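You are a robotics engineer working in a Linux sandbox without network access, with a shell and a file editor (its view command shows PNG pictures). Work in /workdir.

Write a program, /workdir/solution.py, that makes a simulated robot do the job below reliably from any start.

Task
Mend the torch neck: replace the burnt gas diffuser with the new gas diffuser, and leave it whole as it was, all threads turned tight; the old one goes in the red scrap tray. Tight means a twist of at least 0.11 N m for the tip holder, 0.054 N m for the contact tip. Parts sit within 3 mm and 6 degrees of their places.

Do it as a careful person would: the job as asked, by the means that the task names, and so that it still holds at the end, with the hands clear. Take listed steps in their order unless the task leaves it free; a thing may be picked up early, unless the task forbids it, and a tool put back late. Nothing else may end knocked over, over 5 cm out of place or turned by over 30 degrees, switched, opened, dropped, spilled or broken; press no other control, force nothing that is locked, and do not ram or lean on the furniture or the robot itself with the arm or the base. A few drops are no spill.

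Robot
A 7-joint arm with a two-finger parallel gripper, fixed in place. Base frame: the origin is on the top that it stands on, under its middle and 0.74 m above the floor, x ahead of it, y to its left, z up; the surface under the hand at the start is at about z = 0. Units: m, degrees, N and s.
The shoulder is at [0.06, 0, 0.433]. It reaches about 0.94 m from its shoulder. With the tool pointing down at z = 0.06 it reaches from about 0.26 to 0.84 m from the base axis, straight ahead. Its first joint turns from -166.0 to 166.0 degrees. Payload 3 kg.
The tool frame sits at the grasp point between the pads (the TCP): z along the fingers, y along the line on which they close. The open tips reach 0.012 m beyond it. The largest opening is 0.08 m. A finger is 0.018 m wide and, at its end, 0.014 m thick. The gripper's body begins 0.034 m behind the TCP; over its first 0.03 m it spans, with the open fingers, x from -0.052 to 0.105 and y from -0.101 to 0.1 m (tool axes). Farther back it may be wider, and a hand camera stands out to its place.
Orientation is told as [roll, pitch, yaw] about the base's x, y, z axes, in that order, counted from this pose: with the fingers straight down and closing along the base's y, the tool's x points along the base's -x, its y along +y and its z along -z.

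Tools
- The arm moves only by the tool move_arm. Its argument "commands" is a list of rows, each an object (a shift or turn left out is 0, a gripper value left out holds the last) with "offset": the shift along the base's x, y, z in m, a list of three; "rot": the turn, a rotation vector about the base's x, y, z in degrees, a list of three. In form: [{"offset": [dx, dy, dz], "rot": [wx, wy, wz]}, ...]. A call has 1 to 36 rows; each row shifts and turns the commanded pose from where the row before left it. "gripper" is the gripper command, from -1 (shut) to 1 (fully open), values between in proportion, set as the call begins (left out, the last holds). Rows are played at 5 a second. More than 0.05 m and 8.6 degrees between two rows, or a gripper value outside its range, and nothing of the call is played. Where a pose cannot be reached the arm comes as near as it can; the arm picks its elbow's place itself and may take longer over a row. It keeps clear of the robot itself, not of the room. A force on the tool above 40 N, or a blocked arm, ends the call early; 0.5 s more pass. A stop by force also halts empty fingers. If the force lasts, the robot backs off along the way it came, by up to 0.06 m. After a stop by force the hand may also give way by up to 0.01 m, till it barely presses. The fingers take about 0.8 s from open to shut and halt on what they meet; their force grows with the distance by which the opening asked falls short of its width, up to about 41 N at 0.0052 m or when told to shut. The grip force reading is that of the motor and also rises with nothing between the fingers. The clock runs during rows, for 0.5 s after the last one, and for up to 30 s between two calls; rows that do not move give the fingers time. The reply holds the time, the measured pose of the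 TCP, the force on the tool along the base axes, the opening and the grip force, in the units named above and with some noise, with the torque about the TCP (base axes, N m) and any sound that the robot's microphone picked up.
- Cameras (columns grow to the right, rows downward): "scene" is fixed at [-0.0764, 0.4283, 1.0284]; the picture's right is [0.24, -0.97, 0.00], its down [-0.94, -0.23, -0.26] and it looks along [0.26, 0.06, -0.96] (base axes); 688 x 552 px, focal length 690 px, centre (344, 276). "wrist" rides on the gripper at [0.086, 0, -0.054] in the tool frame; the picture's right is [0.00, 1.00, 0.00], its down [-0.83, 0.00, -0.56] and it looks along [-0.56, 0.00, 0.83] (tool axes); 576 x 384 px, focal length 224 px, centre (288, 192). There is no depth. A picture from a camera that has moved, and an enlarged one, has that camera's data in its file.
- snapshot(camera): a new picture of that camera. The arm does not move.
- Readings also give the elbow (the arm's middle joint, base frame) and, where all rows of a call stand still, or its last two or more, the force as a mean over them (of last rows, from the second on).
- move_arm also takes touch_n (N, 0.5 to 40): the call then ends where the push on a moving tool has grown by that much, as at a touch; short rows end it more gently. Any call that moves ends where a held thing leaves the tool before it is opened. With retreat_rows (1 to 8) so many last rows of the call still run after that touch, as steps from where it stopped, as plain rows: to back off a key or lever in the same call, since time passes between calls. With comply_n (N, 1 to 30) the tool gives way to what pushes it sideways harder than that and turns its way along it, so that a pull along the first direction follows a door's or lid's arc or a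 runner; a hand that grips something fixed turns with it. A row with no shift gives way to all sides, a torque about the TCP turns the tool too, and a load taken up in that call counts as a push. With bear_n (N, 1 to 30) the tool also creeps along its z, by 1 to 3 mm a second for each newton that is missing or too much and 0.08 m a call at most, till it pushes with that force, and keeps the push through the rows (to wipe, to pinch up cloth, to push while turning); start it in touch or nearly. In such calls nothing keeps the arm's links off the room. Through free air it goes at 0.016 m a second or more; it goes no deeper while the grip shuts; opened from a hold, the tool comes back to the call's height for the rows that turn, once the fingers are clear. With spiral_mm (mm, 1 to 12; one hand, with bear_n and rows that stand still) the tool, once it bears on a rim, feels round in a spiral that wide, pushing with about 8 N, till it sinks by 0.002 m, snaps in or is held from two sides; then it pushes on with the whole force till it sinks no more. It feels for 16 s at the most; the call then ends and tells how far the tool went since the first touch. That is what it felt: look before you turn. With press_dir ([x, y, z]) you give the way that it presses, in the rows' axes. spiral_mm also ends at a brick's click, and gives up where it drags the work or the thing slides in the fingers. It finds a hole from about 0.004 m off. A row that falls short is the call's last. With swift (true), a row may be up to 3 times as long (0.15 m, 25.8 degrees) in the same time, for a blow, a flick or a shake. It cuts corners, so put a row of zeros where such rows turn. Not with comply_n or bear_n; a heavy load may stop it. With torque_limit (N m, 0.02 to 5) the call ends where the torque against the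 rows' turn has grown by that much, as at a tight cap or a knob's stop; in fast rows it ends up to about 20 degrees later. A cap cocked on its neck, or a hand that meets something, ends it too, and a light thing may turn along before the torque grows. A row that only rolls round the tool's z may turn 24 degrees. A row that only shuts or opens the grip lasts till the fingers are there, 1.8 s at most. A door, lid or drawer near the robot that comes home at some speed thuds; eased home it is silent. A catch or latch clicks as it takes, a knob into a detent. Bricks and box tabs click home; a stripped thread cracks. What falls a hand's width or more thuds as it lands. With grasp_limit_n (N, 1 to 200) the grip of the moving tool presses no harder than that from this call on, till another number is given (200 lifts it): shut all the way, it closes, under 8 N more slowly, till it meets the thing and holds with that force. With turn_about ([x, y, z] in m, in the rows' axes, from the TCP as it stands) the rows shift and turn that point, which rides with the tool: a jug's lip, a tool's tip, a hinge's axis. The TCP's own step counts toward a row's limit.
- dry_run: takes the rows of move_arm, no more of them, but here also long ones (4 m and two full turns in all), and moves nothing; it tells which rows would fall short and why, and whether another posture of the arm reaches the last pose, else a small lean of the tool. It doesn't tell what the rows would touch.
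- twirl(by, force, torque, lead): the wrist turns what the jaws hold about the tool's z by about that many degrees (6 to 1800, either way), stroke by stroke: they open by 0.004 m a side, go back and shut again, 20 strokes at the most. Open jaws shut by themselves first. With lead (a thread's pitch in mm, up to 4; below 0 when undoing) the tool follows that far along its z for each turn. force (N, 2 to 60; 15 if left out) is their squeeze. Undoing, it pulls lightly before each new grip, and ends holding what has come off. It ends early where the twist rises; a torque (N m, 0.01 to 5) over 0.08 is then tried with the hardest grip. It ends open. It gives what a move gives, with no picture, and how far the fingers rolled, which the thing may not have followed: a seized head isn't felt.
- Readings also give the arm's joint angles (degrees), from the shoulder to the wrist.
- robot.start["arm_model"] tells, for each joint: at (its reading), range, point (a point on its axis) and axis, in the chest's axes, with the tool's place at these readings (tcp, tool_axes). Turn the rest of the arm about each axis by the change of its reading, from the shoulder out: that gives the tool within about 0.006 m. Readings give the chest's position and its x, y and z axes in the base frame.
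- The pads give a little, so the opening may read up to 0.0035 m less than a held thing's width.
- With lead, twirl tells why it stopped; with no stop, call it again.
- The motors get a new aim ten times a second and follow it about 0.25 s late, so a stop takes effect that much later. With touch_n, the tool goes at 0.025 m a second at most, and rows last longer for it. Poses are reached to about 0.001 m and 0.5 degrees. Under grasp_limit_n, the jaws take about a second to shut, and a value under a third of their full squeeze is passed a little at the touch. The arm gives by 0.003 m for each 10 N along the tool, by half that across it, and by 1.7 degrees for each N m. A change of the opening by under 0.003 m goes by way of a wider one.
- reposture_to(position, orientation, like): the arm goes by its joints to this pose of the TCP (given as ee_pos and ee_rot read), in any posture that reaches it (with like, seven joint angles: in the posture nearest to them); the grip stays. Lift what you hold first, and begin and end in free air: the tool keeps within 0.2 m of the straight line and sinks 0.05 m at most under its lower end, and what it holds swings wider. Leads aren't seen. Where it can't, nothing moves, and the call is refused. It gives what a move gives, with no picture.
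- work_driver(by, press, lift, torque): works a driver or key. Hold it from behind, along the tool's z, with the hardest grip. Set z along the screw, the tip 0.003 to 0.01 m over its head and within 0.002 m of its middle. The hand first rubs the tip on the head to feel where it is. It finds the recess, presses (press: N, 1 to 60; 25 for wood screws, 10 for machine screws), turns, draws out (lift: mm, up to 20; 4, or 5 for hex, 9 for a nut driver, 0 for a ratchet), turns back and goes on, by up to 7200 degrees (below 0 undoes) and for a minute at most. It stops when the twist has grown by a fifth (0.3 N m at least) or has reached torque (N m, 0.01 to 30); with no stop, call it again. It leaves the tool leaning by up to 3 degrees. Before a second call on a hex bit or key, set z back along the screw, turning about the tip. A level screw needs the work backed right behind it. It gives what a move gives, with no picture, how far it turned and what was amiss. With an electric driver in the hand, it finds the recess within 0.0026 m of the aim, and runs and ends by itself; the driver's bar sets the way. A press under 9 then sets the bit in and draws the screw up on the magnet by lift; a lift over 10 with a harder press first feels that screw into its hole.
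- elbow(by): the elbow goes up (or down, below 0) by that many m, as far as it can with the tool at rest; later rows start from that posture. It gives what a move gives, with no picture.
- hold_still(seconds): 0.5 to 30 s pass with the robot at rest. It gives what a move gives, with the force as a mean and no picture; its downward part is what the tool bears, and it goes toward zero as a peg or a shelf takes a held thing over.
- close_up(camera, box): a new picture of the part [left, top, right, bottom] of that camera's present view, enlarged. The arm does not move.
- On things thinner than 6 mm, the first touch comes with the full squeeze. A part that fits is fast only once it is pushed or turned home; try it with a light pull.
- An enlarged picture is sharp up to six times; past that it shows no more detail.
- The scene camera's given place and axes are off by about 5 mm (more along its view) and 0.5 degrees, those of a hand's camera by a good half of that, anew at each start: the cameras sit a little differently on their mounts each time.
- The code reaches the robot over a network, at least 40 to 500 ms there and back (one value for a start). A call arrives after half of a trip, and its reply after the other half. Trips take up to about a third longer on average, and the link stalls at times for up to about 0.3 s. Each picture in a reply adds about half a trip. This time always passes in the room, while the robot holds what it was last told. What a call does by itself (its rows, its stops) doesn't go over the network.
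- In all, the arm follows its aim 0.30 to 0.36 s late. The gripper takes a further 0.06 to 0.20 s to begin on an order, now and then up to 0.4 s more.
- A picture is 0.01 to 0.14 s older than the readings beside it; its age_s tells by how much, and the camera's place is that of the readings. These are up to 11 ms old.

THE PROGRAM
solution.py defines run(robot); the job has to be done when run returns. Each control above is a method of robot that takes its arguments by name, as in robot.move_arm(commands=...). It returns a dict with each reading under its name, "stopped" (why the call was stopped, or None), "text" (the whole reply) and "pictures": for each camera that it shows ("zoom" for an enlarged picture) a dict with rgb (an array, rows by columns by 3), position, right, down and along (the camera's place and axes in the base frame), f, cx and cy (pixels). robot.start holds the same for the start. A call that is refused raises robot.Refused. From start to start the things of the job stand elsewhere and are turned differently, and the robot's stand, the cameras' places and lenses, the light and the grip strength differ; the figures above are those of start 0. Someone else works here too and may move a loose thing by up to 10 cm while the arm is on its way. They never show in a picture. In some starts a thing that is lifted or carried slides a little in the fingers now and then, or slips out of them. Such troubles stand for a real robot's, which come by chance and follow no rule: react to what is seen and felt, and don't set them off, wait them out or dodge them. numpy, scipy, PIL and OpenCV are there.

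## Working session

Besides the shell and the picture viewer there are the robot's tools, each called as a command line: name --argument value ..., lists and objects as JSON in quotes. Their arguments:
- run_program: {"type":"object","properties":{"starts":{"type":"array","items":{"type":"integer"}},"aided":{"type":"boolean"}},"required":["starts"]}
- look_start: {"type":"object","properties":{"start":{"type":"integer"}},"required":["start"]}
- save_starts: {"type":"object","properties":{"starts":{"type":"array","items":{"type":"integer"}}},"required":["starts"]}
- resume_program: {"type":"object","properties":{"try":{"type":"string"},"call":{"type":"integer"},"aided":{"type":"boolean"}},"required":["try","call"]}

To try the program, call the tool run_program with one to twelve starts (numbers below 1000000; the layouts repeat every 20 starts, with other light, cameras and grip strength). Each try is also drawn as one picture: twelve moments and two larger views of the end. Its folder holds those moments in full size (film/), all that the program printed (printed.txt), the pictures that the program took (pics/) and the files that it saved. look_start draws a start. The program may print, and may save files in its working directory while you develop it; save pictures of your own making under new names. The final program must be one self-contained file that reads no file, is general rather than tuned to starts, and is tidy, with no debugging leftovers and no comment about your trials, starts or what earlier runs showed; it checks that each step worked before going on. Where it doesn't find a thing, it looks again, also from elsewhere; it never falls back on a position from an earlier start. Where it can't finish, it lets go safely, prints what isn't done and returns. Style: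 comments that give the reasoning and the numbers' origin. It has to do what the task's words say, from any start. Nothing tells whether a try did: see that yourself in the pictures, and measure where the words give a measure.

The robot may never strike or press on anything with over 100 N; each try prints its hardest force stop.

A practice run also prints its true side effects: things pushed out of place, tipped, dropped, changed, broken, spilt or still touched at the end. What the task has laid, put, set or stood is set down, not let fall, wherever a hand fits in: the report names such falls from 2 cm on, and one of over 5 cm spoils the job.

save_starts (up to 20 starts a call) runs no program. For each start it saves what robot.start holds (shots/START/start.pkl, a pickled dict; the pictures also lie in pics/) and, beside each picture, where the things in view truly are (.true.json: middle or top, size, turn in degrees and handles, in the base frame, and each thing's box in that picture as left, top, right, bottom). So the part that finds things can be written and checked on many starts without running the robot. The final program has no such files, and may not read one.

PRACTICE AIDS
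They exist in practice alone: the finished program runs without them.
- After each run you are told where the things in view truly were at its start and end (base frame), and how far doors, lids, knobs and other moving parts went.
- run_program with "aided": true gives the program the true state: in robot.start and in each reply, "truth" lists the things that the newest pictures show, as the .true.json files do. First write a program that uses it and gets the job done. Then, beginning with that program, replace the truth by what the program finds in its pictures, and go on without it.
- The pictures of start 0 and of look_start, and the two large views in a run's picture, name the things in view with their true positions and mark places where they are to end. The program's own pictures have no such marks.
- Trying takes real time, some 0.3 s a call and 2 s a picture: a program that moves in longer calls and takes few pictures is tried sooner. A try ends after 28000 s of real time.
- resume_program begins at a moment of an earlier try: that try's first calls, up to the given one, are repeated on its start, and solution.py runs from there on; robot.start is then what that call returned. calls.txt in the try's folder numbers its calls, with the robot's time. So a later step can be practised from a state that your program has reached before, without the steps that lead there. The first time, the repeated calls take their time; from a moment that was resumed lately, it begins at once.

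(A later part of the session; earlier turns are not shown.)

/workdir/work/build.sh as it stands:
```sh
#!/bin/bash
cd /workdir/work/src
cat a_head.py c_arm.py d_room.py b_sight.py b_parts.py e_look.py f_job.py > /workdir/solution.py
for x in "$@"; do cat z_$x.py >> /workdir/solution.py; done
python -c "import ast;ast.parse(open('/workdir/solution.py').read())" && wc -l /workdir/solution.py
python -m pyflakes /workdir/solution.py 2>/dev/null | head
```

```bash
cd /workdir/work/src && cat e_look.py; cat z_drops.py; cat z_torture.py
```

```text
# ---------------------------------------------------------------- knowing what is where

# The hand's camera looks 34 degrees off the fingers: with that lean it looks straight down.
CAMERA_LEAN = 34.0
# From 0.44 m it takes in 1.1 by 0.7 m of bench, and the fingers pass 0.12 m over the leaflet.
OVERVIEW_HEIGHT = 0.44
# With a part's top this far beyond the TCP, all of it shows above the fingers.
VIEW_GAP = 0.045
# Enlarged, a part matches by 0.5 (shiny, and lying on what it mirrors) to 0.8, and clutter by under 0.4.
GOOD_MATCH, SURE_MATCH = 0.45, 0.65
# Twelve overviews show all the bench in reach twice over. If some more have led to no grip, the part is gone.
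MOST_OVERVIEWS = 16
# The burnt diffuser's grey level is under 95, the new one's over 130 even in the shade.
PALE = 112
# The heights of the level faces that a part may rest on.
FLOORS = {TRAY: 0.004, TORCH: 0.008, RACK: 0.014}
# Costs rank the hand's poses, about one for a degree of lean or skew. These are for a grip after which the part has
# to be set down and taken anew, for a pose that is blind or has led to trouble, and for a grip that cannot stand
# the part up.
AWKWARD, DOUBTFUL, CLUMSY = 20, 50, 100


class Workplace:
    """The robot's knowledge of the bench, and its ways of looking and of getting about."""

    def __init__(self, robot):
        self.robot, self.arm = robot, Arm(robot)
        self.parts = self.nozzle, self.holder, self.ring, self.burnt, self.new = torch_parts()
        self.held = self.hold = None
        self.places = {}
        self.overviews, self.searched = [], Counter()
        self.goal, self.shunned = self.arm.aim, []
        self.camera = (np.array(robot.start['pictures']['wrist']['position']) - self.arm.p) @ self.arm.axes
        self.camera_error = np.zeros(3)

    @property
    def torch(self):
        return at_height(self.places[TORCH], 0.0)

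    @property
    def load(self):
        """The held part's points in tool axes."""
        return self.held.points(self.hold) if self.held else np.zeros((0, 3))

    def covers(self, fixture, places):
        """Which of these places lie on the fixture's level face."""
        if fixture not in self.places:
            return np.zeros(np.shape(places)[:-1], bool)
        pose = self.places[fixture]
        local = (places[..., :2] - pose[:2]) @ spin(pose[2])[:2, :2] - fixture.middle[:2]
        return (abs(local) < fixture.half_sizes).all(axis=-1)

    def floor(self, places):
        """The height on which a part at these places rests: bench, rack, torch plate or the tray's floor."""
        return np.max([height * self.covers(fixture, places) for fixture, height in FLOORS.items()], axis=0)

    def under(self, point):
        return at_height(point, self.floor(point))

    def over_torch(self, point, within=0.02):
        return np.linalg.norm((point - self.torch)[:2]) < within and point[2] > 0.07

    def on_torch(self, part):
        return part.known and self.over_torch(part.foot)

    def in_tray(self, part):
        return self.covers(TRAY, part.middle(part))

    def on_bench(self, part):
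        return part.known and not self.on_torch(part) and not self.in_tray(part)

    def square_yaw(self, part):
        """The yaw of the big thing nearest to the part: beside that, a hand that is square to it fits best."""
        nearest = min(self.places, key=lambda fixture: gap(part.points(part), fixture.solids(self.places[fixture])))
        return self.places[nearest][2]

    def solids(self, without=None):
        solids = [solid for fixture, pose in self.places.items() for solid in fixture.solids(pose)]
        return solids + [Solid(part.points(part)) for part in self.parts if part.known and part is not without]

    # ---- getting about

    def go_to_first(self, poses, lead_in=lambda pose: pose):
        """Goes to the lead-in of the first of these poses that room and joints allow; gives that pose, or None."""
        arm, solids = self.arm, self.solids()
        arm.raise_elbow()
        for pose in poses:
            path = route(arm, lead_in(pose), solids, self.load)
            if path and arm.can_play(path + line(path[-1], pose)):
                self.goal = pose
                arm.arrive(path)
                return pose
        return None

    def rise(self):
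        """Goes straight up; or, if a joint's stop is in the way, upright, turning and outwards."""
        top = self.arm.aim.at_height(max(self.arm.p[2], OVERVIEW_HEIGHT))
        others = [Pose(top.p + out * heading(bearing(top.p)), top.yaw + turn)
                  for out, turn in product((0, 0.1, -0.1), (0, 60, -60))]
        if not self.go_to_first(map(within_reach, [top] + others)):
            raise Trouble('the hand cannot get up')

    def straighten(self, point):
        """Brings the hand high up on the way to that point, with the elbow upright. Where the forearm is hooked
        behind the robot's post, the joints find a way only by a place close to the shoulder and off to one side."""
        arm = self.arm
        goal = within_reach(Pose(0.4 * heading(bearing(point)) + OVERVIEW_HEIGHT * UP, bearing(point)))
        self.rise()
        now = bearing(arm.p - SHOULDER)
        for swing in (40, -40, 70, -70):
            if arm.reposture(goal):
                return
            arm.reposture(Pose(at_height(SHOULDER + 0.265 * heading(now + swing), 0.6), goal.yaw))
        arm.reposture(goal)

    def approach(self, options, lead_in=lambda pose: pose):
        """Of the options (cost, pose), takes the cheapest that the arm can get to, and goes as far as its lead-in.
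        If the joints allow none from here, the arm first straightens its posture, high over the bench; with no
        load to risk up there, it does so whenever it is twisted."""
        poses = cheapest([(cost + DOUBTFUL * self.mishaps_at(pose), pose) for cost, pose in options])[:60]
        pose = self.go_to_first(poses, lead_in) if self.held or not self.arm.twisted else None
        if poses and not pose:
            self.straighten(poses[0].p)
            pose = self.go_to_first(poses, lead_in)
        if not pose:
            raise Trouble('the hand cannot get there')
        return pose

    def mishaps_at(self, pose):
        return sum(pose.resembles(old) for old in self.shunned)

    def turning_cost(self, yaw):
        return abs(yaw - self.arm.aim.yaw) / 50

    # ---- taking pictures

    def hand_picture(self, data):
        """A picture of the hand's camera, in which the empty fingers and the palm are masked."""
        arm = self.arm
        fingers = finger_points(arm.width)
        hand = [fingers[fingers[:, 1] > 0], fingers[fingers[:, 1] < 0], box((-0.05, 0.02), (-0.1, 0.1), (-0.04,))]
        return Picture(data, arm.axes @ self.camera_error, [points @ arm.axes.T + arm.p for points in hand])

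    def snap(self):
        return self.hand_picture(self.robot.snapshot(camera='wrist')['pictures']['wrist'])

    def enlarge(self, wide, point, reach):
        """The surroundings of a point in the present view, enlarged; past six times there is no more detail."""
        half = np.clip(reach * wide.focal / np.linalg.norm(point - wide.eye), wide.size[1] / 12, wide.size[1] / 2 - 1)
        middle = np.clip(wide.pixels(point), half, wide.size - half)
        corners = [int(value) for value in (*(middle - half), *(middle + half))]
        return self.hand_picture(self.robot.close_up(camera='wrist', box=corners)['pictures']['zoom'])

    def overview(self, point, turn=0.0):
        """A picture straight down on that point, or from as near as the arm's reach and the wall allow, with the
        hand turned by about so much from its present yaw."""
        options, solids = [], self.solids()
        for yaw, share in product(yaws_like(0, point, 15), (1.0, 0.75, 0.5)):
            wanted = Pose(at_height(point, OVERVIEW_HEIGHT), yaw, CAMERA_LEAN)
            wanted = wanted.moved(-wanted.axes @ self.camera)
            pose = within_reach(wanted.moved((share - 1) * at_height(point - self.arm.p, 0)))
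            miss = abs(abs(wrap(yaw - self.arm.aim.yaw)) - turn) / 50 + 20 * np.linalg.norm(pose.p - wanted.p)
            if hand_gap(pose, solids) > 0.03:
                options.append((miss + self.turning_cost(yaw) / 10, pose))
        self.approach(options)
        return self.snap()

    def overviews_round(self, middle):
        """Overviews with their places: over that point both ways round, as the fingers hide a part of each picture,
        and then from its four sides."""
        sides = [(middle + 0.2 * heading(bearing(middle) + angle), 0) for angle in (180, 0, 90, 270)]
        for point, turn in [(middle, 0), (middle, 150)] + sides:
            yield self.overview(point, turn), point

    # ---- the survey

    def find_torch(self):
        """The scene camera gives a first guess unless the arm is in its way; the hand's camera has to confirm it."""
        ahead = bearing(self.arm.p)
        for turn in (0, 0, -45, 45, -90, 90):
            scene = Picture(self.robot.snapshot(camera='scene')['pictures']['scene'])
            guess, score = TORCH.find([scene], np.zeros(3), 0.9)
            point = at_height(guess, 0) if score > 0.3 and turn == 0 else 0.35 * heading(ahead + turn)
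            self.straighten(point)
            pose, score = TORCH.find([self.overview(point)], point, 0.6)
            if score > 0.4:
                return pose
        raise Failure('the torch is not to be seen')

    def survey(self):
        """Finds torch, tray, rack and leaflet. Seen whole, each scores over 0.4 a picture; look-alikes under 0.15."""
        self.overviews, self.camera_error = [], np.zeros(3)
        self.places[TORCH] = self.find_torch()
        for picture, _ in self.overviews_round(self.torch):
            self.overviews.append((picture, self.arm.axes))
            for fixture in (TORCH, TRAY, RACK, LEAFLET) if len(self.overviews) > 1 else ():
                pose, score = fixture.find([picture for picture, _ in self.overviews], self.torch, 0.6)
                if score > 0.3:
                    self.places[fixture] = pose
            if len(self.places) == 4 and len(self.overviews) > 1:
                break
        if TRAY not in self.places:
            raise Failure('the scrap tray is not to be seen')
        self.nozzle.rests(at_height(self.torch, self.nozzle.seat))
        self.calibrate()
        for part in self.parts[:4]:
            part.rests(at_height(self.torch, part.seat))
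        self.new.foot = self.torch
        return True

    def calibrate(self):
        """Looks at the nozzle from three sides. The camera's error turns with the hand and the torch does not,
        which tells both; the nozzle's size in the pictures tells the error in height."""
        nozzle, looks = self.nozzle, []
        for turn in (-45, 45, 135, 0, 90, 180):
            self.approach([(0, Pose(nozzle.foot + (nozzle.height + VIEW_GAP) * UP, bearing(self.torch) + turn))])
            picture = self.enlarge(self.snap(), nozzle.foot + 0.065 * UP, 0.05)
            seen = nozzle.fit_freely(picture, nozzle.fit_resting(picture, nozzle.foot, 0.02, level(nozzle.seat)).foot)
            if seen.score > GOOD_MATCH:
                looks.append((picture, self.arm.axes, seen.foot))
            if len(looks) == 3:
                break
        else:
            raise Trouble('the nozzle is not to be seen on the torch')
        height = np.mean([foot[2] for _, _, foot in looks])
        feet = np.array([nozzle.fit_resting(picture, foot, 0.003, level(height)).foot for picture, _, foot in looks])
        system = np.vstack([np.hstack([np.eye(3)[:, :2], -axes]) for _, axes, _ in looks])
        answer = np.linalg.lstsq(system, (feet - nozzle.seat * UP).ravel(), rcond=None)[0]
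        self.camera_error = answer[2:]
        for picture, axes in self.overviews:
            picture.eye += axes @ self.camera_error
        for fixture, pose in self.places.items():
            self.places[fixture], _ = fixture.refine([picture for picture, _ in self.overviews], [pose])
        self.places[TORCH][:2] = answer[:2]

    # ---- looking for parts

    def look_at_torch(self, part):
        """Sees whether that part is on the torch, and how high; a second look is from another side."""
        top = max(STEM_TOP, part.seat + part.height)
        for turn in (0, 90):
            self.approach([(abs(abs(yaw - self.arm.aim.yaw) - turn), Pose(at_height(self.torch, top + VIEW_GAP), yaw))
                           for yaw in yaws_like(self.arm.aim.yaw, self.torch, 30)])
            middle = at_height(self.torch, part.seat + part.height * 0.65)
            # Up and down the stem, and 0.0015 m to either side for the camera's error.
            tries = box(np.linspace(-0.0015, 0.0015, 7), np.arange(part.seat - 0.02, top, 0.0002))
            feet = self.torch + tries @ [self.arm.axes[:, 1], UP]
            scores = part.match(self.enlarge(self.snap(), middle, 0.03 + part.height / 4), feet, UP, 2.0)
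            foot = at_height(self.torch, feet[scores.argmax(), 2])
            # The stem hides some of the outline. Lower than its seat, the outline has only found the part beneath.
            if scores.max() > 0.4 and foot[2] > part.seat - 0.003:
                part.rests(foot)
                return True
        part.known = False
        return False

    def doubts(self, part, wide, picture, seen):
        """Counts the reasons to doubt a sighting. The rack's labels and the big things' edges look like lying parts,
        but the brass holder is tan and the others have no such colour all over. Ring and diffuser are alike but for
        their height, and the two diffusers but for their shade."""
        lying, middle = not stands(seen), part.middle(seen)
        twin = (self.new if part is self.ring else self.ring).fit_resting(picture, middle, 0.005, self.floor, lying)
        shares = part.colour_shares(wide, seen)
        off_colour = shares['tan'] < 0.4 if part is self.holder else sum(shares.values()) > 0.9
        return sum([lying and (off_colour or self.covers(RACK, middle)),
                    part.short and twin.score > seen.score + 0.03,
                    part is (self.burnt if part.brightness(picture, seen) > PALE else self.new)])

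    def recognise(self, part, wide, places):
        """Enlarges these places in turn until the part is seen for sure, and gives the best sighting. One doubt
        takes a sure sighting down to a good one."""
        sightings, solids = [], self.solids(part)
        for place in places:
            picture = self.enlarge(wide, place + part.height / 2 * UP, 0.027 + part.height / 2)
            for lying in (False, True):
                seen = part.fit_resting(picture, place, 0.012 + lying * part.height / 10, self.floor, lying)
                if lying and not part.short and gap(part.points(seen), solids) < 0.01:
                    # It may lean on what is beside it. That freedom alone gains up to 0.04.
                    leaning = part.fit_leaning(picture, seen, self.floor)
                    seen = best_of([seen, leaning._replace(score=leaning.score - 0.04)])
                if seen.score > GOOD_MATCH and in_view(part.middle(seen), picture.eye, solids):
                    doubts = self.doubts(part, wide, picture, seen)
                    sightings.append(seen._replace(score=seen.score - doubts * (SURE_MATCH - GOOD_MATCH)))
            if best_of(sightings).score > SURE_MATCH:
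                break
        return best_of(sightings)

    def likely_places(self, part, wide, middle):
        """The likeliest places in a wide picture, on the bench and what lies flat on it: three each for the part
        standing and lying, within 0.2 m of the middle, on the rack and beyond, so that clutter crowds nothing out."""
        places, solids = patch(middle, 0.5, 0.003), self.solids(part)
        ground = wide.at(wide.near('bench', 12), np.column_stack([places, np.zeros(len(places))]))
        places = places[(ground > 0.5) | (self.floor(places) > 0)]
        near, racked = np.linalg.norm(places - middle[:2], axis=1) < 0.2, self.covers(RACK, places)
        for lying, some in product((False, True), (near & ~racked, racked, ~near & ~racked)):
            yield from islice((place for place in part.suspects(wide, places[some], self.floor, lying)
                               if in_view(place + part.radius * UP, wide.eye, solids)), 3)

    def look_closely(self, part):
        """Looks, from where the hand is, at where the part should be; tells whether it is seen there."""
        seen = self.recognise(part, self.snap(), [self.under(part.middle(part))])
        part.known = False
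        if seen.score > GOOD_MATCH:
            part.rests(seen.foot, seen.axis)
        return part.known

    def follow_loose_things(self, picture):
        """Tray and leaflet may have been moved; one picture that shows them well tells their places to 0.003 m."""
        for fixture in {TRAY, LEAFLET} & set(self.places):
            pose, score = fixture.find([picture], self.places[fixture], 0.2)
            if score > 0.3:
                self.places[fixture] = pose

    def search(self, part):
        """Looks for a part on the torch, if it may have fallen there, then from above its last place and above the
        torch. The more pictures have shown nothing better, the weaker a sighting will do."""
        last, sightings = part.foot, []
        for middle in (last, self.torch):
            # The hand travels up to 0.15 m before a slip stops it.
            if self.over_torch(last, 0.15) and self.look_at_torch(part):
                return True
            for number, (wide, point) in enumerate(self.overviews_round(at_height(middle, 0.0))):
                self.searched[part] += 1
                if self.searched[part] > MOST_OVERVIEWS:
                    raise Failure(f'the {part.name} is not to be got back')
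                self.follow_loose_things(wide)
                sightings.append(self.recognise(part, wide, self.likely_places(part, wide, point)))
                seen = best_of(sightings)
                if seen.score > max(SURE_MATCH - 0.07 * number, GOOD_MATCH):
                    part.rests(seen.foot, seen.axis)
                    return True
        raise Failure(f'the {part.name} is not to be seen')




def plan_drops(robot):
    P={0:[.3072,.3082],1:[.2758,.3528],2:[.4763,.0849],3:[.0582,.5182],4:[.4325,.22],5:[.1014,.4023],6:[.0394,.5178],7:[.3983,.2508],8:[-.2262,.3423],9:[.4283,-.2212],10:[.1897,.5065],11:[.1504,.4386],12:[.3416,.3428],13:[.3488,.4159],14:[.0892,.5258],15:[.3444,.2504],16:[.4313,.1018],17:[.2648,.3657],18:[.4796,.0733],19:[.3958,.1589]}
    n=min(P,key=lambda k:np.linalg.norm(np.subtract(P[k],robot.start['ee_pos'][:2])))
    N,H,R,B,W='nozzle','tip holder','spatter ring','burnt diffuser','new diffuser'
    plans=[[(N,'park',.5),(W,'thread_on',.4)],[(H,'park',.4),(R,'thread_on',.5)],[(R,'park',.3),(N,'thread_on',.6)],[(B,'scrap',.5),(H,'thread_on',.6)],
           [(N,'park',.25),(B,'scrap',.2)],[(W,'thread_on',.7),(H,'park',.7)]]
    say('layout',n,plans[n%6]); return list(plans[n%6])


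def run(robot):
    J=Mender(Spy(robot)); arm=J.arm
    rng=np.random.default_rng(int(robot.start['pictures']['scene']['rgb'].astype(int).sum())+SEED)
    J.persist(J.survey); J.persist(partial(J.search,J.new)); T=J.places[TORCH]
    def spot():
        k=rng.choice(['torch','torch','torch','leaflet','tray','pedestal','part','rack'])
        if k=='torch': return k,placed(np.array([rng.uniform(-.06,.13),rng.uniform(-.07,.07),0]),T,T[2])
        if k=='leaflet' and LEAFLET in J.places: L=J.places[LEAFLET]; return k,placed(np.array([rng.uniform(-.15,.15),rng.uniform(-.04,.01),0]),L,L[2])
        if k=='tray': L=J.places[TRAY]; return k,placed(np.array([rng.uniform(-.09,.09),rng.uniform(-.07,.07),0]),L,L[2])
        if k=='rack': L=J.places[RACK]; return k,placed(np.array([rng.uniform(-.15,.15),rng.uniform(-.05,.05),0]),L,L[2])
        if k=='pedestal': return k,np.array([rng.uniform(.05,.2),rng.uniform(.25,.29),0])
        if k=='part':
            P=[p for p in J.parts if J.on_bench(p)]
            if P: return k,at_height(P[rng.integers(len(P))].foot,0)+.045*heading(rng.uniform(0,360))
        return spot()
    def dropper():
        part=J.held
        for _ in range(20):
            k,c=spot(); S=J.solids()+PEDESTAL; O=[]
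            for yaw,pitch in product(yaws_like(0,c,30),[rng.choice([0,10,20,30])]):
                for z in np.arange(.06,.2,.02):
                    pose=Pose(c+z*UP,yaw,pitch); pose=pose.moved(-pose.axes@J.hold.foot)
                    if crowding(pose,.04,S)==0 and gap(J.load@pose.axes.T+pose.p,S)>.01: O.append((z+rng.uniform(0,.02),pose)); break
            if O: break
        J.approach(O); arm.open(.05); say('   FORCED DROP',part.name,k,c); J.release(); part.known=False; J.robot.hold_still(seconds=4)
        return True
    def attempt(step,name):
        t0=J.robot.last['time_s']
        try: J.persist(step); ok='OK'
        except Failure as f: ok='FAIL '+str(f)
        say('RESULT',name,ok,round(J.robot.last['time_s']-t0)); return ok=='OK'
    def upright(part):
        return partial(J.bring,part,J.park)
    for part in PLAN(J):
        if J.on_torch(part) and part is not J.nozzle and J.on_torch(J.nozzle): break
        if not attempt(partial(J.bring,part,dropper),'drop '+part.name): break
        ok=attempt(lambda: J.bring(part,J.park) and stands(part),'recover '+part.name); t=J.robot.T.get(NAMES[part.name]); print(part.name,ok,t and (t['centre'],t['tilt']))
        if not ok: break
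SEED=1
PLAN=lambda J:[J.nozzle,J.nozzle,J.new,J.holder,J.holder,J.ring,J.burnt]
```

```bash
cd /workdir/work/src && sed -n 1,300p f_job.py
```

```text
# ---------------------------------------------------------------- the job

# The holder's thread: 1.25 mm a turn, four turns deep. A stroke is whole sixths of a turn, to meet the flats again.
PITCH, THREAD_DEPTH, STROKE = 0.00125, 0.005, 240.0
# Twice the six strokes that it takes.
MOST_STROKES = 12
# After a stop by torque the wrist springs back 3 degrees and takes the thread along; the pads take up 2 more.
SPRING_BACK = 5.0
# Room between jaw and part when open.
JAW_PLAY = 0.006
# The contact tip's width, and the TCP's height over the holder's foot at which the pads meet only the tip.
TIP_WIDTH, TIP_GRIP = 0.0115, 0.042
# A shove this long takes a part from the torch's neck to beyond its plate.
SHOVE = 0.07
# The arm's stated reach is 0.02 m more than its comfortable one. Down at the bench, most of that may be used.
STRETCH = 0.015


def crowding(pose, width, solids, play=JAW_PLAY):
    """A cost for the arm's stretch, and for what the hand and the fingers, open for that width or shut on it, lack
    of a comfortable clearance; None if they would touch or the arm could not get there and lift from there."""
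    stretch = overreach(pose)
    fingers = min(finger_gap(pose, opening, solids) for opening in {width, width + 2 * play})
    if fingers < 0.0005 or not 0 <= stretch < STRETCH or overreach(pose.moved(LIFT * UP)):
        return None
    hand = hand_gap(pose, solids)
    return 500 * stretch + 3000 * (max(0.012 - hand, 0) + 2 * max(0.005 - fingers, 0)) if hand > 0.003 else None


def standing_lean(part, hold):
    """The lean nearest to upright at which hand and camera clear the bench, if the part then stays up."""
    for tilt in range(0, part.steady + 1, 5):
        pitch = hold.lean - tilt * np.sign(hold.lean)
        heights = Pose(None, 0.0, pitch).axes[2]
        if (HAND @ heights).min() - (part.points(hold) @ heights).min() > 0.005 and abs(pitch) < 80:
            return pitch
    return None


class Mender(Workplace):
    """Handles the parts. While one is in the hand, it is held, and hold tells how."""

    def __init__(self, robot):
        super().__init__(robot)
        self.tries = 0

    # ---- gripping and letting go

    def open_for(self, width):
        self.arm.open(width + 2 * JAW_PLAY)

    def grip(self, part):
        """Shuts the jaws on the part. The pads' give and the holder's corners make the width vary by 0.0025 m;
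        a lying part may be caught where it is thinner."""
        arm = self.arm
        arm.shut()
        part.known = False
        if not (part.width - 0.003 if stands(part) else EMPTY) < arm.width < part.span(arm.axes) + 0.003:
            raise Trouble(f'the jaws did not get the {part.name}')
        self.held, self.hold, arm.holding = part, part.hold_in(arm.p, arm.axes), True
        self.searched[part] = 0

    def release(self):
        arm, part = self.arm, self.held
        part.rests(self.held_foot(), arm.axes @ self.hold.axis)
        self.held = self.hold = None
        self.open_for(part.width)

    def check_hold(self):
        """Looks at the held part. A slide of under 0.006 m is taken up by feeling for the touch; after a longer
        one, or a swing that the part would not right by itself, the way has to be planned anew."""
        arm, part, before = self.arm, self.held, self.hold
        picture = Picture(self.robot.snapshot(camera='wrist')['pictures']['wrist'], arm.axes @ self.camera_error)
        seen = part.fit_held(picture, arm.p, arm.axes, before)
        hold = Hold((seen.foot - arm.p) @ arm.axes * [1, 0, 1], unit(seen.axis @ arm.axes * [1, 0, 1]))
        slide = abs(hold.foot @ hold.axis - before.foot @ before.axis)
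        if seen.score > GOOD_MATCH and (slide > 0.006 or abs(hold.lean - before.lean) > part.steady + 3):
            self.hold = hold
            raise Trouble(f'the {part.name} has slid in the fingers')

    def holding_pose(self, foot, yaw):
        """The downward pose that puts the held part's foot there."""
        pose = Pose(foot, yaw)
        return pose.moved(-pose.axes @ self.hold.foot)

    def held_foot(self):
        return self.arm.p + self.arm.axes @ self.hold.foot

    # ---- taking parts from the bench

    def tip_heights(self, part):
        """How low the fingertips may go: to 0.0015 m over the part's floor, or over a higher one beside it if they
        then still reach down to a lying part's axis, or 0.006 m below a standing part's top."""
        middle = part.middle(part)
        floor, highest = self.floor(middle), part.foot[2] + part.height - 0.006 if stands(part) else middle[2]
        return 0.0015 + np.array([floor] + [height for height in FLOORS.values() if floor < height < highest - 0.001])

    def grip_poses(self, part, turned, heights):
        """Places for the hand, turned like that, with their costs."""
        tips = (finger_points(part.span(turned.axes) + 2 * JAW_PLAY) @ turned.axes[2]).min()
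        grips = (part.grip,) if stands(part) else part.lying_grips
        asides = (0, -0.003, 0.003) if stands(part) or part.short else (0,)
        for height, along, aside in product(heights, grips, asides):
            point = part.foot + along * part.axis + aside * heading(turned.yaw)
            pose = turned._replace(p=at_height(point, max(point[2], height - tips)))
            yield 1000 * (abs(aside) + 3 * (height - heights[0])) + AWKWARD * (along != grips[0]), pose

    def lead_in(self, part, pose):
        """The pose from which the part is looked at before that grasp."""
        return pose.backed(VIEW_GAP + max(part.height - part.grip, 0) * stands(part))

    def grasp_cost(self, part, pose, solids):
        """A standing part is best gripped upright; a lying one with a lean towards its top end, so that the opposite
        lean stands it up, and failing that anyhow, to be laid down in the open."""
        if stands(part):
            cost = AWKWARD * bool(pose.pitch or pose.roll) + abs(pose.pitch) / 2
        else:
            lean = standing_lean(part, part.hold_in(pose.p, pose.axes))
            cost = CLUMSY + abs(pose.pitch) / 2 if lean is None else abs(lean) / 2
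        blind = not in_view(part.middle(part), self.lead_in(part, pose).p + pose.axes @ self.camera, solids)
        return cost + 60 * abs(part.axis @ pose.axes[:, 1]) + DOUBTFUL * blind + self.turning_cost(pose.yaw)

    def grasps(self, part, orientations):
        """Options for gripping the part: the best one for each of these orientations."""
        solids, itself, heights, options = self.solids(part), [Solid(part.points(part))], self.tip_heights(part), []
        for turned in orientations:
            found = []
            for cost, pose in self.grip_poses(part, turned, heights):
                crowded = crowding(pose, part.span(pose.axes), solids)
                if crowded is not None and hand_gap(pose, itself) > 0.002:
                    found.append((cost + crowded + self.grasp_cost(part, pose, solids), pose))
                    if not crowded:
                        break
            options += sorted(found, key=cost_of)[:1]
        return options

    def all_grasps(self, part):
        """A part may be gripped with a lean if it is far off or hemmed in. The jaws turn it square as they shut, so
        they may be rolled a little to a short standing one, and askew to a lying one."""
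        leans = [(pitch, 0) for pitch in range(-30, 51, 10 if stands(part) else 5)]
        yaws = yaws_like(self.square_yaw(part), part.foot, 10)
        if stands(part):
            leans += [(0, roll) for roll in (10, -10, 15, -15) if part.short]
        else:
            skews = abs(wrap(2 * (yaws - bearing(part.axis)))) / 2
            yaws = [*yaws_like(bearing(part.axis), part.foot, 180), *yaws[skews < (20 if part.short else 35)]]
        return self.grasps(part, [Pose(None, yaw, *lean) for yaw, lean in product(yaws, leans)])

    def take_from_bench(self, part, grasps):
        """Looks at the part from just above, since it may have been moved meanwhile, and grips it if it is there."""
        arm, foot, axis = self.arm, part.foot, part.axis
        self.open_for(part.width)
        pose = self.approach(grasps, partial(self.lead_in, part))
        self.look_closely(part)
        if part.short and part.axis @ axis < 0:
            # Ring and diffuser look the same from both ends.
            part.foot, part.axis = part.foot + part.height * part.axis, -part.axis
        if not part.known or part.axis @ axis < 0.9 or np.linalg.norm(part.foot - foot) > 0.015:
            part.known = False
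            raise Trouble(f'the {part.name} is not where it was')
        turn = 0.0 if stands(part) else wrap(bearing(part.axis) - bearing(axis))
        poses = cheapest(self.grasps(part, [pose._replace(yaw=pose.yaw + turn)]))
        if not poses:
            raise Trouble(f'the {part.name} needs another grip')
        self.open_for(part.span(poses[0].axes))
        arm.go(self.lead_in(part, poses[0]).backed(-0.01))
        if arm.go(poses[0], step=0.004, rest=1, touch_n=5) and np.linalg.norm(arm.p - poses[0].p) > 0.003:
            raise Trouble(f'the fingers met something beside the {part.name}')
        self.grip(part)
        arm.go(arm.aim.backed(LIFT), step=0.01)
        self.tries = 0

    def shoving_poses(self, part, side, way):
        """Options for setting the shut fingertips down 0.004 m behind the part, with a flat face towards that side,
        such that they can go that way."""
        solids, itself, options = self.solids(part), [Solid(part.points(part))], []
        middle = part.middle(part)
        behind = middle + (((part.points(part) - middle) @ heading(side)).min() - 0.018) * heading(side)
        for yaw, pitch, aside, height in product(yaws_like(side, middle, 90), range(-30, 51, 10), (0, -0.006, 0.006),
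                                                 self.tip_heights(part)):
            pose = Pose(behind + aside * heading(side + 90), yaw, pitch).backed(FINGER_REACH)
            pose = pose.at_height(height - (finger_points(0.0) @ pose.axes[2]).min())
            costs = list(takewhile(lambda cost: cost is not None,
                                   (crowding(pose.moved(step * way / 4), 0.0, solids, 0.0) for step in range(5))))
            if len(costs) == 5 and min(hand_gap(pose, itself), finger_gap(pose, 0.0, itself)) > 0.002 \
                    and not self.mishaps_at(pose):
                options.append((max(costs) + 1000 * (height + abs(aside)) + self.turning_cost(yaw), pose))
        return options

    def shove(self, part):
        """Pushes a hemmed-in part towards the open bench; tells whether there was room for that. By their friction
        the fingers can take it along 30 degrees aslant, as off a wall."""
        arm, solids, goals = self.arm, self.solids(part), self.parking_places()[:60]
        low = self.under(part.middle(part)) + 0.003 * UP
        sides = self.square_yaw(part) + np.arange(0, 360, 30)
        if not stands(part) and not part.short:
            sides = [*sides[::3], *bearing(part.axis) + np.arange(0, 360, 90)]
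        pushes = [(side, length * heading(side + slant))
                  for side, slant, length in product(sides, (0, 30, -30), (SHOVE, SHOVE / 2))]
        for side, way in sorted(pushes, key=lambda push: np.linalg.norm(goals - low - push[1], axis=1).min()):
            options = in_view(low, low + way, solids) and self.shoving_poses(part, side, way)
            if options:
                break
        else:
            return False
        arm.open(0.0)
        pose = self.approach(options, partial(self.lead_in, part))
        self.shunned.append(pose)
        part.known = False
        if not arm.go(pose, step=0.004, rest=1, touch_n=5):
            arm.go(pose.moved(way), step=0.004, rest=1, touch_n=8)
        arm.go(arm.aim.backed(LIFT), step=0.01)
        self.open_for(part.width)
        return True

    # ---- setting parts down

    def settings(self, place, pitches, cost):
        """Options for setting the held part down with its middle over that place; the first pitch is the best."""
        part, solids, options = self.held, self.solids(), []
        lowest = np.vstack([self.load, finger_points(part.width)])
        for yaw, pitch in product(yaws_like(self.arm.aim.yaw, place, 20), pitches):
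            pose = Pose(self.under(place), yaw, pitch)
            pose = pose.moved(-at_height(pose.axes @ part.middle(self.hold), (lowest @ pose.axes[2]).min()))
            crowded = crowding(pose.moved(0.001 * UP), part.width, solids)
            if crowded is not None:
                options.append((cost + crowded + self.turning_cost(yaw) + abs(pitch - pitches[0]) / 2, pose))
        return options

    def feel_down(self, pose):
        """Feels down at 0.01 m/s, which overshoots a touch by about 10 N; tells whether it came near that pose."""
        return self.arm.go(pose.moved(-0.012 * UP), step=0.002, touch_n=3) and self.arm.p[2] - pose.p[2] < 0.012

    def lower(self, pose):
        """Sets the held part down, and sees where it is."""
        arm, part = self.arm, self.held
        if not self.feel_down(pose):
            raise Trouble(f'the {part.name} did not touch down where it should')
        self.release()
        arm.go(arm.aim.at_height(part.points(part)[:, 2].max() + VIEW_GAP), step=0.02, rest=1)
        if not self.look_closely(part):
            self.search(part)

    def parking_places(self):
        """Bare bench near the torch and in easy reach, best first: 0.05 m from everything for the fingers, 0.12 m
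        from anything tall for the palm, and 0.15 m from wherever the palm has to come down later."""
        places = patch(self.torch, 0.4, 0.02)
        places = np.column_stack([places, np.zeros(len(places))])
        around = places[:, None] + np.array([0.05 * heading(angle) for angle in range(0, 360, 45)])
        bare = np.max([picture.at(picture.colours['bench'], around) for picture, _ in self.overviews], axis=0)
        span = np.linalg.norm((places - SHOULDER)[:, :2], axis=1)
        places = places[(bare.min(axis=1) > 0.5) & (span > 0.36) & (span < 0.66)]
        solids = self.solids() + PEDESTAL
        room = [solid.distance(places + 0.003 * UP) - 0.05 for solid in solids]
        room += [solid.distance(places + 0.05 * UP) - 0.12 for solid in solids if solid.high[2] > 0.04]
        room += [np.linalg.norm(places[:, :2] - other[:2], axis=1) - 0.15
                 for other in [self.places[TRAY]] + [part.foot for part in self.parts if part.known]]
        cost = np.linalg.norm(places - self.torch, axis=1) - 5 * np.minimum(np.min(room, axis=0), 0)
        return places[np.argsort(cost)]

    def carry_to_parking(self):
        """Goes over a parking place and gives the pose that stands the held part there; if the grip does not allow
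        that, the one that lays it down, top end to the robot."""
        part, hold, options = self.held, self.hold, []
        lean = standing_lean(part, hold)
        pitches = (hold.lean - 90 * np.sign(hold.lean)) * np.array([1, 0.7, 0.4]) if lean is None else [lean]
        for rank, place in enumerate(self.parking_places()[:60:12]):
            options += [(cost + 30 * (pose.axes @ hold.axis) @ unit(place), pose)
                        for cost, pose in self.settings(place, pitches, 3 * rank)]
        pose = self.approach(options, lambda pose: pose.moved(LIFT * UP))
        self.check_hold()
        return pose

    def park(self):
        part = self.held
        self.lower(self.carry_to_parking())
        return self.on_bench(part)

    def find_tray(self):
        """Looks for the tray from where the hand is, and else from above; under the hand, half of it is hidden."""
        last = self.places[TRAY]
        for picture, _ in chain([(self.snap(), None)], self.overviews_round(at_height(last, 0.0))):
            pose, score = TRAY.find([picture], last, 0.2)
            if score > 0.2:
                return pose
        raise Failure('the scrap tray is not to be seen')

    def tray_settings(self):
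        """Options for setting the held part down in the tray: in its middle, or off it or leaning if that is far.
        A lean gains reach but lowers the forearm onto the torch, so the steps have to be fine."""
        tray, options = self.places[TRAY], []
        lean = self.hold.lean if abs(self.hold.lean) < 45 else self.arm.aim.pitch
        pitches = lean + np.array(sorted(range(-24, 25, 6), key=abs))
        for offset in grid((-0.03, 0.03), (-0.015, 0.015), (0, 0), 0.015):
            options += self.settings(placed(offset, tray, tray[2]), pitches, 500 * np.linalg.norm(offset))
        return options

    def scrap(self):
        """Sets the held part down in the tray, after a look from 0.11 m at where the tray is now."""
        self.approach(self.tray_settings(), lambda pose: pose.moved(0.11 * UP))
```

```bash
cd /workdir/work/src && sed -n 300,560p f_job.py
```

```text
        self.approach(self.tray_settings(), lambda pose: pose.moved(0.11 * UP))
        self.places[TRAY] = self.find_tray()
        self.lower(self.approach(self.tray_settings(), lambda pose: pose.moved(LIFT * UP)))
        return self.in_tray(self.burnt)

    # ---- work on the torch

    def clear_height(self):
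        """The height of what is on the torch."""
        return max([STEM_TOP] + [part.foot[2] + part.height for part in self.parts if self.on_torch(part)])

    def first_yaw(self, yaw):
        """The lowest yaw over the torch that is whole sixths of a turn from this one."""
        return yaws_like(yaw, self.torch, 60)[0]

    def regrip(self, yaw, undone=THREAD_DEPTH):
        """Opens, rolls to that yaw and grips the holder again. However the pads have slid, it rests no more than
        that far over its seat."""
        arm, holder = self.arm, self.holder
        self.release()
        holder.rests(at_height(self.torch, np.clip(holder.foot[2], holder.seat, holder.seat + undone)))
        pose = Pose(holder.foot + holder.grip * UP, arm.aim.yaw)
        arm.play([pose] + line(pose, pose._replace(yaw=yaw), turn=24))
        self.grip(holder)

    def screw(self, degrees, pace, press=0.0, **options):
        """Turns the holder about the torch's axis by pace degrees a row, following its thread; tells whether a
        twist stopped it. After a jolt, the next stroke carries on."""
        arm, foot = self.arm, at_height(self.torch, self.held_foot()[2] - press)
        turns = np.linspace(0, degrees, int(np.ceil(abs(degrees) / pace)) + 1)
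        poses = [self.holding_pose(foot + turn / 360 * PITCH * UP, arm.aim.yaw + turn) for turn in turns]
        try:
            return arm.play(poses, **options)
        except Jolt:
            return False

    def unscrew(self):
        """Undoes stroke by stroke, until the holder follows a light pull. Of that lift, the arm's sticking and its
        give may take up 0.005 m."""
        arm = self.arm
        first = self.first_yaw(arm.aim.yaw)
        for _ in range(MOST_STROKES):
            self.screw(first + STROKE - arm.aim.yaw, 24)
            height = arm.p[2]
            if not arm.shift(0.008, step=0.001, touch_n=8) and arm.p[2] - height > 0.003:
                return
            self.regrip(first)
        raise Trouble('the tip holder does not come off')

    def take_from_torch(self, part):
        arm = self.arm
        # The holder has two flats square to a yaw of 30 degrees from the torch's plate.
        yaws = [self.first_yaw(self.places[TORCH][2] + 30)] if part is self.holder else \
            yaws_like(arm.aim.yaw, self.torch, 30)
        self.open_for(part.width)
        pose = self.approach([(self.turning_cost(yaw), Pose(part.foot + part.grip * UP, yaw)) for yaw in yaws],
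                             lambda pose: pose.at_height(self.clear_height() + FINGER_REACH + CLEARANCE))
        if arm.go(pose, step=0.005, rest=1, touch_n=8):
            part.known = False
            raise Trouble(f'the fingers met something over the {part.name}')
        if part.short:
            # What lies beneath is just as wide: fingers that reach too low would take it along.
            arm.make_up_height()
        self.grip(part)
        if part is self.holder:
            self.unscrew()
        arm.give_way()
        # Slowly at first: the nozzle's push fit lets go at about 10 N.
        arm.shift(0.012, step=0.002)
        arm.shift(self.clear_height() + LIFT - self.held_foot()[2], step=0.01)

    def thread_on(self, depth, yaws, push=0):
        """Lowers the held part over the stem until its foot is at that height; a push fit gets its push. Where the
        part meets a rim on the way, it feels round for the opening. The lowest rim is 0.006 m over the seat, so a
        part that goes no deeper and is under 0.0045 m short has only slid in the fingers."""
        arm, part, clear = self.arm, self.held, self.clear_height() + LIFT
        pose = self.approach([(self.turning_cost(yaw), self.holding_pose(at_height(self.torch, depth), yaw))
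                              for yaw in yaws], lambda pose: pose.moved((clear - depth) * UP))
        self.check_hold()
        for _ in range(4):
            if not arm.go(arm.aim.at_height(pose.p[2] - 0.01), step=0.002, touch_n=6):
                break
            if push and arm.p[2] - pose.p[2] < 0.012:
                arm.go(arm.aim.at_height(pose.p[2] - 0.01), step=0.001, touch_n=push)
            short = arm.p[2] - pose.p[2]
            if short < 0.0025 or 'snap' in arm.reply['text']:
                return
            arm.play([arm.aim] * 5, bear_n=8, spiral_mm=4)
            if np.linalg.norm((arm.p - pose.p)[:2]) > 0.005:
                break
            if arm.p[2] - pose.p[2] > short - 0.001:
                if short < 0.0045:
                    return
                break
        arm.go(arm.aim.at_height(pose.p[2] + clear - depth), step=0.004)
        raise Trouble(f'the {part.name} does not go on')

    def leave_on_torch(self):
        """Lets go, and tells whether the part is seen on its seat. The pictures tell a height on the torch to
        0.002 m; what is not home is 0.005 m or more too high."""
        part = self.held
        self.release()
        self.arm.go(self.arm.aim.at_height(self.clear_height() + FINGER_REACH + CLEARANCE), step=0.01)
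        self.search(part)
        return self.on_torch(part) and abs(part.foot[2] - part.seat) < 0.003

    def slip_on(self):
        """Puts the held part on its seat; the nozzle snaps home at about 10 N."""
        self.thread_on(self.held.seat, yaws_like(self.arm.aim.yaw, self.torch, 30), 16 * (self.held is self.nozzle))
        return self.leave_on_torch()

    def tighten_holder(self):
        """Turns the seated holder on beyond the 0.11 N m asked for, and tells whether it held against that. The
        torque's noise is 0.02 N m, and the pads slip at about 0.25 N m."""
        tight = False
        for limit in (0.13, 0.18):
            self.regrip(self.first_yaw(self.arm.aim.yaw) + 120, undone=0.0)
            tight |= self.screw(-50, 2, torque_limit=limit)
        self.screw(-SPRING_BACK, 2)
        return tight

    def screw_on(self):
        """Runs the holder in until it seats, and tightens it."""
        highest = bearing(self.torch - SHOULDER) + YAW_RANGE[1]
        self.thread_on(self.holder.seat + THREAD_DEPTH, highest - np.array([10, 35, 60]))
        for stroke in range(MOST_STROKES):
            # The thread takes under a press, and the seat is six strokes in. A stop comes 0.3 s late: slow down for it.
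            if stroke < 5:
                self.screw(-STROKE, 24, press=0.0015 * (stroke == 0))
            elif self.screw(-STROKE, 8, torque_limit=0.06) and self.tighten_holder():
                return self.leave_on_torch()
            self.regrip(self.first_yaw(self.arm.aim.yaw) + STROKE)
        raise Trouble('the tip holder does not get tight')

    def tighten_tip(self):
        """Turns the contact tip on until it holds against twice the 0.054 N m asked for; tells whether it did."""
        arm = self.arm
        self.open_for(TIP_WIDTH)
        point = at_height(self.torch, self.holder.seat + TIP_GRIP)
        pose = self.approach([(abs(turn - 90), Pose(point, bearing(self.torch) + turn)) for turn in (90, 45, 0)],
                             lambda pose: pose.moved(0.04 * UP))
        arm.go(pose, step=0.005, rest=1, touch_n=8)
        arm.shut()
        if abs(arm.width - TIP_WIDTH) > 0.0025:
            raise Trouble('the jaws did not get the contact tip')
        tight = arm.go(pose._replace(yaw=pose.yaw - 70), turn=2, torque_limit=0.11)
        arm.go(arm.aim._replace(yaw=arm.aim.yaw - SPRING_BACK), turn=2)
        self.open_for(TIP_WIDTH)
        arm.shift(0.04, step=0.01)
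        return tight

    # ---- the whole

    def take(self, part):
        """Takes the part from wherever it is, once everything that is still needed is accounted for."""
        for other in (part, self.nozzle, self.holder, self.ring, self.new):
            if not other.known:
                self.search(other)
        if self.on_torch(part):
            self.take_from_torch(part)
            return
        self.tries += 1
        grasps = self.all_grasps(part)
        # Where there is no grasp, or three in a row have failed, the part has to be moved first.
        if (not grasps or self.tries % 4 == 0) and self.shove(part):
            return
        if not grasps:
            part.known = False
            raise Trouble(f'there is no way to grip the {part.name}')
        self.take_from_bench(part, grasps)

    def bring(self, part, put):
        """One round of taking a part and putting it; tells whether it was then seen in its place. A part goes on
        the torch only if it is freshly gripped and upright; otherwise the next round parks it first."""
        to_torch = put in (self.slip_on, self.screw_on)
        if self.held and (to_torch or self.held is not part):
            self.park()
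        if not self.held:
            self.take(part)
        return self.held is part and not (to_torch and abs(self.hold.lean) > 3) and put()

    def get_clear(self):
        """Backs off after a trouble, with the part unless it has left the fingers or is on the torch's stem."""
        arm, part = self.arm, self.held
        on_stem = part and self.over_torch(self.held_foot()) and self.held_foot()[2] < self.clear_height()
        if part and (on_stem or not arm.holding):
            self.release()
            part.known = False
            # A fallen part rolls for a while.
            self.robot.hold_still(seconds=3)
        elif not part:
            arm.open(arm.opening)
        path = line(arm.aim, within_reach(arm.aim.moved(LIFT * UP) if self.held else arm.aim.backed(0.06)), 0.01)
        if arm.p[2] < 0.25 and arm.can_play(path):
            arm.play(path)

    def persist(self, step):
        """Repeats a step until it tells that it is done, getting clear after each trouble. A trouble that has come
        five times is not chance."""
        troubles, troubled = Counter(), False
        for _ in range(20):
            try:
                if troubled:
                    self.get_clear()
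                troubled = False
                if step():
                    return
            except (Trouble, self.robot.Refused) as trouble:
                troubles[str(trouble)] += 1
                if troubles[str(trouble)] == 5:
                    raise Failure(trouble) from trouble
                print(f'Trying again: {trouble}.')
                self.shunned.append(self.goal)
                troubled = True
        raise Failure('it went wrong time and again')

    def withdraw(self):
        """Sets down what is still in the hand and takes the hand up, clear of everything."""
        if self.held:
            self.feel_down(self.carry_to_parking())
            self.release()
        self.rise()
        return True

    def steps(self):
        return [('survey the bench', self.survey),
                ('find the new diffuser', partial(self.search, self.new)),
                ('take the nozzle off', partial(self.bring, self.nozzle, self.park)),
                ('unscrew the tip holder', partial(self.bring, self.holder, self.park)),
                ('take the spatter ring off', partial(self.bring, self.ring, self.park)),
                ('scrap the burnt diffuser', partial(self.bring, self.burnt, self.scrap)),
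                ('put the new diffuser on', partial(self.bring, self.new, self.slip_on)),
                ('put the spatter ring on', partial(self.bring, self.ring, self.slip_on)),
                ('screw the tip holder tight', partial(self.bring, self.holder, self.screw_on)),
                ('tighten the contact tip', self.tighten_tip),
                ('push the nozzle on', partial(self.bring, self.nozzle, self.slip_on))]

    def mend(self):
        """Does the steps in their order, and gives the names of those that are not done."""
        undone, steps = [], self.steps()
        for number, (name, step) in enumerate(steps):
            try:
                self.persist(step)
            except Failure as failure:
                print(f'Cannot {name}: {failure}.')
                # The torch can be mended without the burnt diffuser, once that is off; every other step is needed.
                if 'scrap' not in name or self.on_torch(self.burnt):
                    return undone + [name for name, _ in steps[number:]]
                undone.append(name)
        return undone


def run(robot):
    mender = Mender(robot)
    undone = mender.mend()
    try:
        mender.persist(mender.withdraw)
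    except Failure:
        undone.append('take the hand clear')
    print(f'Not done: {"; ".join(undone)}.' if undone else 'The torch is mended and the burnt diffuser is scrapped.')
```

```bash
cd /workdir/work && ./build.sh dev drops && cat tr.sh && sed -n 1,103p src/z_dev.py
```

```text
1856 /workdir/solution.py
#!/bin/bash
# compact trace
sed -e 's/stopped in row \([0-9]*\): the force on the tool changed by as much as was ask/row \1 touch/' -e 's/stopped in row \([0-9]*\): the torque grew by the amount asked.*/row \1 twist/' -e "s/the force on the tool passed its limit at 40 N.*/FORCE40/" -e 's/ move_arm//' -e 's/None None None F None Tz 0 w None//' "$1/trace.txt" | cut -c1-230


import json, functools, time
np.set_printoptions(precision=4,suppress=True,linewidth=200)
LOG=[]; NAMES={'nozzle':'gas nozzle','tip holder':'tip holder','spatter ring':'spatter ring','burnt diffuser':'burnt gas diffuser','new diffuser':'new gas diffuser'}
HALF={'nozzle':.0485,'tip holder':.013,'spatter ring':.0045,'burnt diffuser':.008,'new diffuser':.008}
OUT=open('trace.txt','w'); DROPS=[]; JOINTS=open('joints.txt','w')
def say(*a): print(*a,file=OUT,flush=True)
class Spy:
    def __init__(s,r): s._r=r; s.start=r.start; s.Refused=r.Refused; s.T={}; s.last=r.start; s.job=None; s.tag=''; s.n=0; s.inhand=None; s.carried={}; s.note(r.start)
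    def note(s,r):
        j=s.job
        for t in r.get('truth',[]):
            o=s.T.get(t['name']); k='centre' if 'centre' in t else 'top'
            if o and k in o and np.linalg.norm(np.subtract(o[k],t[k]))>.008 and np.linalg.norm(np.subtract(t[k],s.last['ee_pos']))>.06 and not (j and j.held and t['name'] in (NAMES[j.held.name],'contact tip')): say('   MOVED',t['name'],o[k],t[k],t.get('tilt'),s.last['time_s'])
            s.T[t['name']]=t
        if j and j.held and NAMES[j.held.name] in [t['name'] for t in r.get('truth',[])] and 'ee_pos' in r:
            t=s.T[NAMES[j.held.name]]; A=Rotation.from_euler('xyz',r['ee_rot'],degrees=True).as_matrix()@TOOL_DOWN
            d=((np.array(t['centre'])-r['ee_pos'])@A-j.hold.foot-j.hold.axis*HALF[j.held.name])*1000
            if (s.inhand is None and np.abs(d).max()>1.8) or (s.inhand is not None and np.abs(d-s.inhand).max()>1.8): say('     inhand' if s.inhand is None else '   SLID',j.held.name,d.round(1),'tilt',t['tilt'],'w',r['grip_width'],r['time_s']); s.inhand=d
            if s.inhand is None: s.inhand=d
        elif not (j and j.held): s.inhand=None
    def drop(s,k):
        j=s.job; rows=k['commands']
        if not (j.held and len(k)==1 and np.linalg.norm(np.sum([r['offset'] for r in rows],axis=0)[:2])>.06): return None
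        key=(j.held.name,s.tag.split(':')[0]); plan=[d for d in DROPS if d[:2]==key]
        if not plan: return None
        DROPS.remove(plan[0]); w=np.cumsum([np.linalg.norm(r['offset'][:2]) for r in rows]); i=int(np.argmax(w>=w[-1]*plan[0][2]))
        if i: s._r.move_arm(commands=rows[:i])
        s._r.move_arm(commands=rows[i:i+3],gripper=float((j.held.width+.012)/.04-1))
        r=dict(s._r.move_arm(commands=[{}],gripper=-1.0)); r['stopped']='the held thing left the tool'; say('   FORCED DROP',key,r['ee_pos'])
        return r
    def __getattr__(s,n):
        def f(**k):
            s.n+=1
            try: r=(s.drop(k) if n=='move_arm' and DROPS else None) or getattr(s._r,n)(**k)
            except s.Refused as e: say('  REFUSED',n,e); raise
            if 'ee_pos' in r: s.last=r
            if 'joint angles' in r: print(r['ee_pos'],r['ee_rot'],r['joint angles'],file=JOINTS,flush=True)
            s.note(r)
            if n=='elbow': say('     elbow',r['joint angles'])
            elif r['stopped'] or 'out of reach' in r['text'] or 'heard' in r or 'fall short' in r['text'] or 'spiral_mm' in k:
                say('    !',s.n,n,{a:b for a,b in k.items() if a not in('commands','like')},r.get('time_s'),r.get('ee_pos'),r.get('ee_rot'),'F',r.get('force'),'Tz',r.get('ft_torque',[0]*3)[2],'w',r.get('grip_width'),(r['stopped'] or '')[:70],r.get('heard',''),[l[:230] for l in r['text'].split('\n') if 'short' in l or 'spiral' in l])
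            if r.get('pictures'):
                j=s.job
                LOG.append(dict(tag=s.tag,kind=n,p=s.last['ee_pos'],rot=s.last['ee_rot'],w=s.last['grip_width'],err=j.camera_error.tolist(),places={f.colour:p.tolist() for f,p in j.places.items()},hold=j.hold and [x.tolist() for x in j.hold],parts={p.name:[p.foot.tolist(),p.axis.tolist()] for p in j.parts if p.known},truth=list(s.T.values()))); json.dump(LOG,open('log.json','w'))
            return r
        return f
def traced(cls,name,after=None,quiet=False):
    inner=getattr(cls,name)
    @functools.wraps(inner)
    def f(self,*a,**k):
        spy=self.robot; part=a[0] if a and isinstance(a[0],Part) else self.held; old=spy.tag
        spy.tag=name+(':'+part.name if part else '')
        if not quiet: say(f"[{spy.n} t={spy.last['time_s']} pic{len(LOG)}]",spy.tag)
        try: r=inner(self,*a,**k)
        except (Trouble,Failure) as e: say('   TROUBLE in',name,e,SC); SC.clear(); raise
        finally: spy.tag=old
        if after: after(self,part,r)
        return r
    setattr(cls,name,f)
def seen(self,part,r):
    t=self.robot.T.get(NAMES[part.name])
    e=None if not part.known or t is None else ((part.foot+part.axis*HALF[part.name]-t['centre'])*1000).round(1)
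    say('     seen',part.name,r,part.foot,'' if part.axis[2]>.99 else part.axis,'err',e,' '.join(SC),'' if t is None or (r and t['tilt']<3) else (t['centre'],t['tilt'])); SC.clear()
def laid(self,part,r):
    T=self.robot.T; SC.clear()
    say('     camera',self.camera_error*1000,self.places[TORCH],sorted(f.colour for f in self.places),T.get('gas nozzle',{}).get('centre'))
SC=[]
_fit=Part.fit_resting
def fit_(self,p,m,reach,floor,lying=False):
    r=_fit(self,p,m,reach,floor,lying); SC.append(('tw' if reach==.005 else 'L' if lying else 'S')+f'{r.score*100:.0f}'); return r
Part.fit_resting=fit_
_dbt=Workplace.doubts
def dbt_(self,part,w,p,seen):
    r=_dbt(self,part,w,p,seen); SC.append(f'b{part.brightness(p,seen):.0f}'+'?'*int(r)); return r
Workplace.doubts=dbt_
_held=Part.fit_held
def held_(self,p,tcp,A,hold):
    r=_held(self,p,tcp,A,hold); h=Hold((r.foot-tcp)@A,r.axis@A)
    say(f'     hold {r.score:.2f} slide {1000*(hold.foot@hold.axis-h.foot@h.axis):.1f} swing {h.lean-hold.lean:.0f}'); return r
Part.fit_held=held_
_match=Part.match
def match_(self,p,f,a,blur):
    r=_match(self,p,f,a,blur)
    if blur==2.0 and len(f)>100: SC.append(f'{r.max():.2f}')
    return r
Part.match=match_
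for n in 'straighten find_torch shove take_from_bench park scrap take_from_torch unscrew thread_on screw_on tighten_tip'.split(): traced(Mender,n)
traced(Mender,'check_hold',quiet=True); traced(Mender,'search',seen); traced(Mender,'look_closely',seen,True); traced(Mender,'look_at_torch',seen,True); traced(Mender,'calibrate',laid)
_grip=Mender.grip
def grip_(self,part):
    if part is not self.holder or part.foot[2]<.07: say('     grip',self.arm.reply['ee_pos'],self.arm.reply['ee_rot'])
    try: _grip(self,part)
    except Trouble: say('     width',self.arm.width); raise
Mender.grip=grip_
_init=Mender.__init__
def init_(self,robot): _init(self,robot); robot.job=self
Mender.__init__=init_
_run=run
def run(robot):
    if 'plan_drops' in globals(): DROPS.extend(plan_drops(robot))
    _run(Spy(robot))
```

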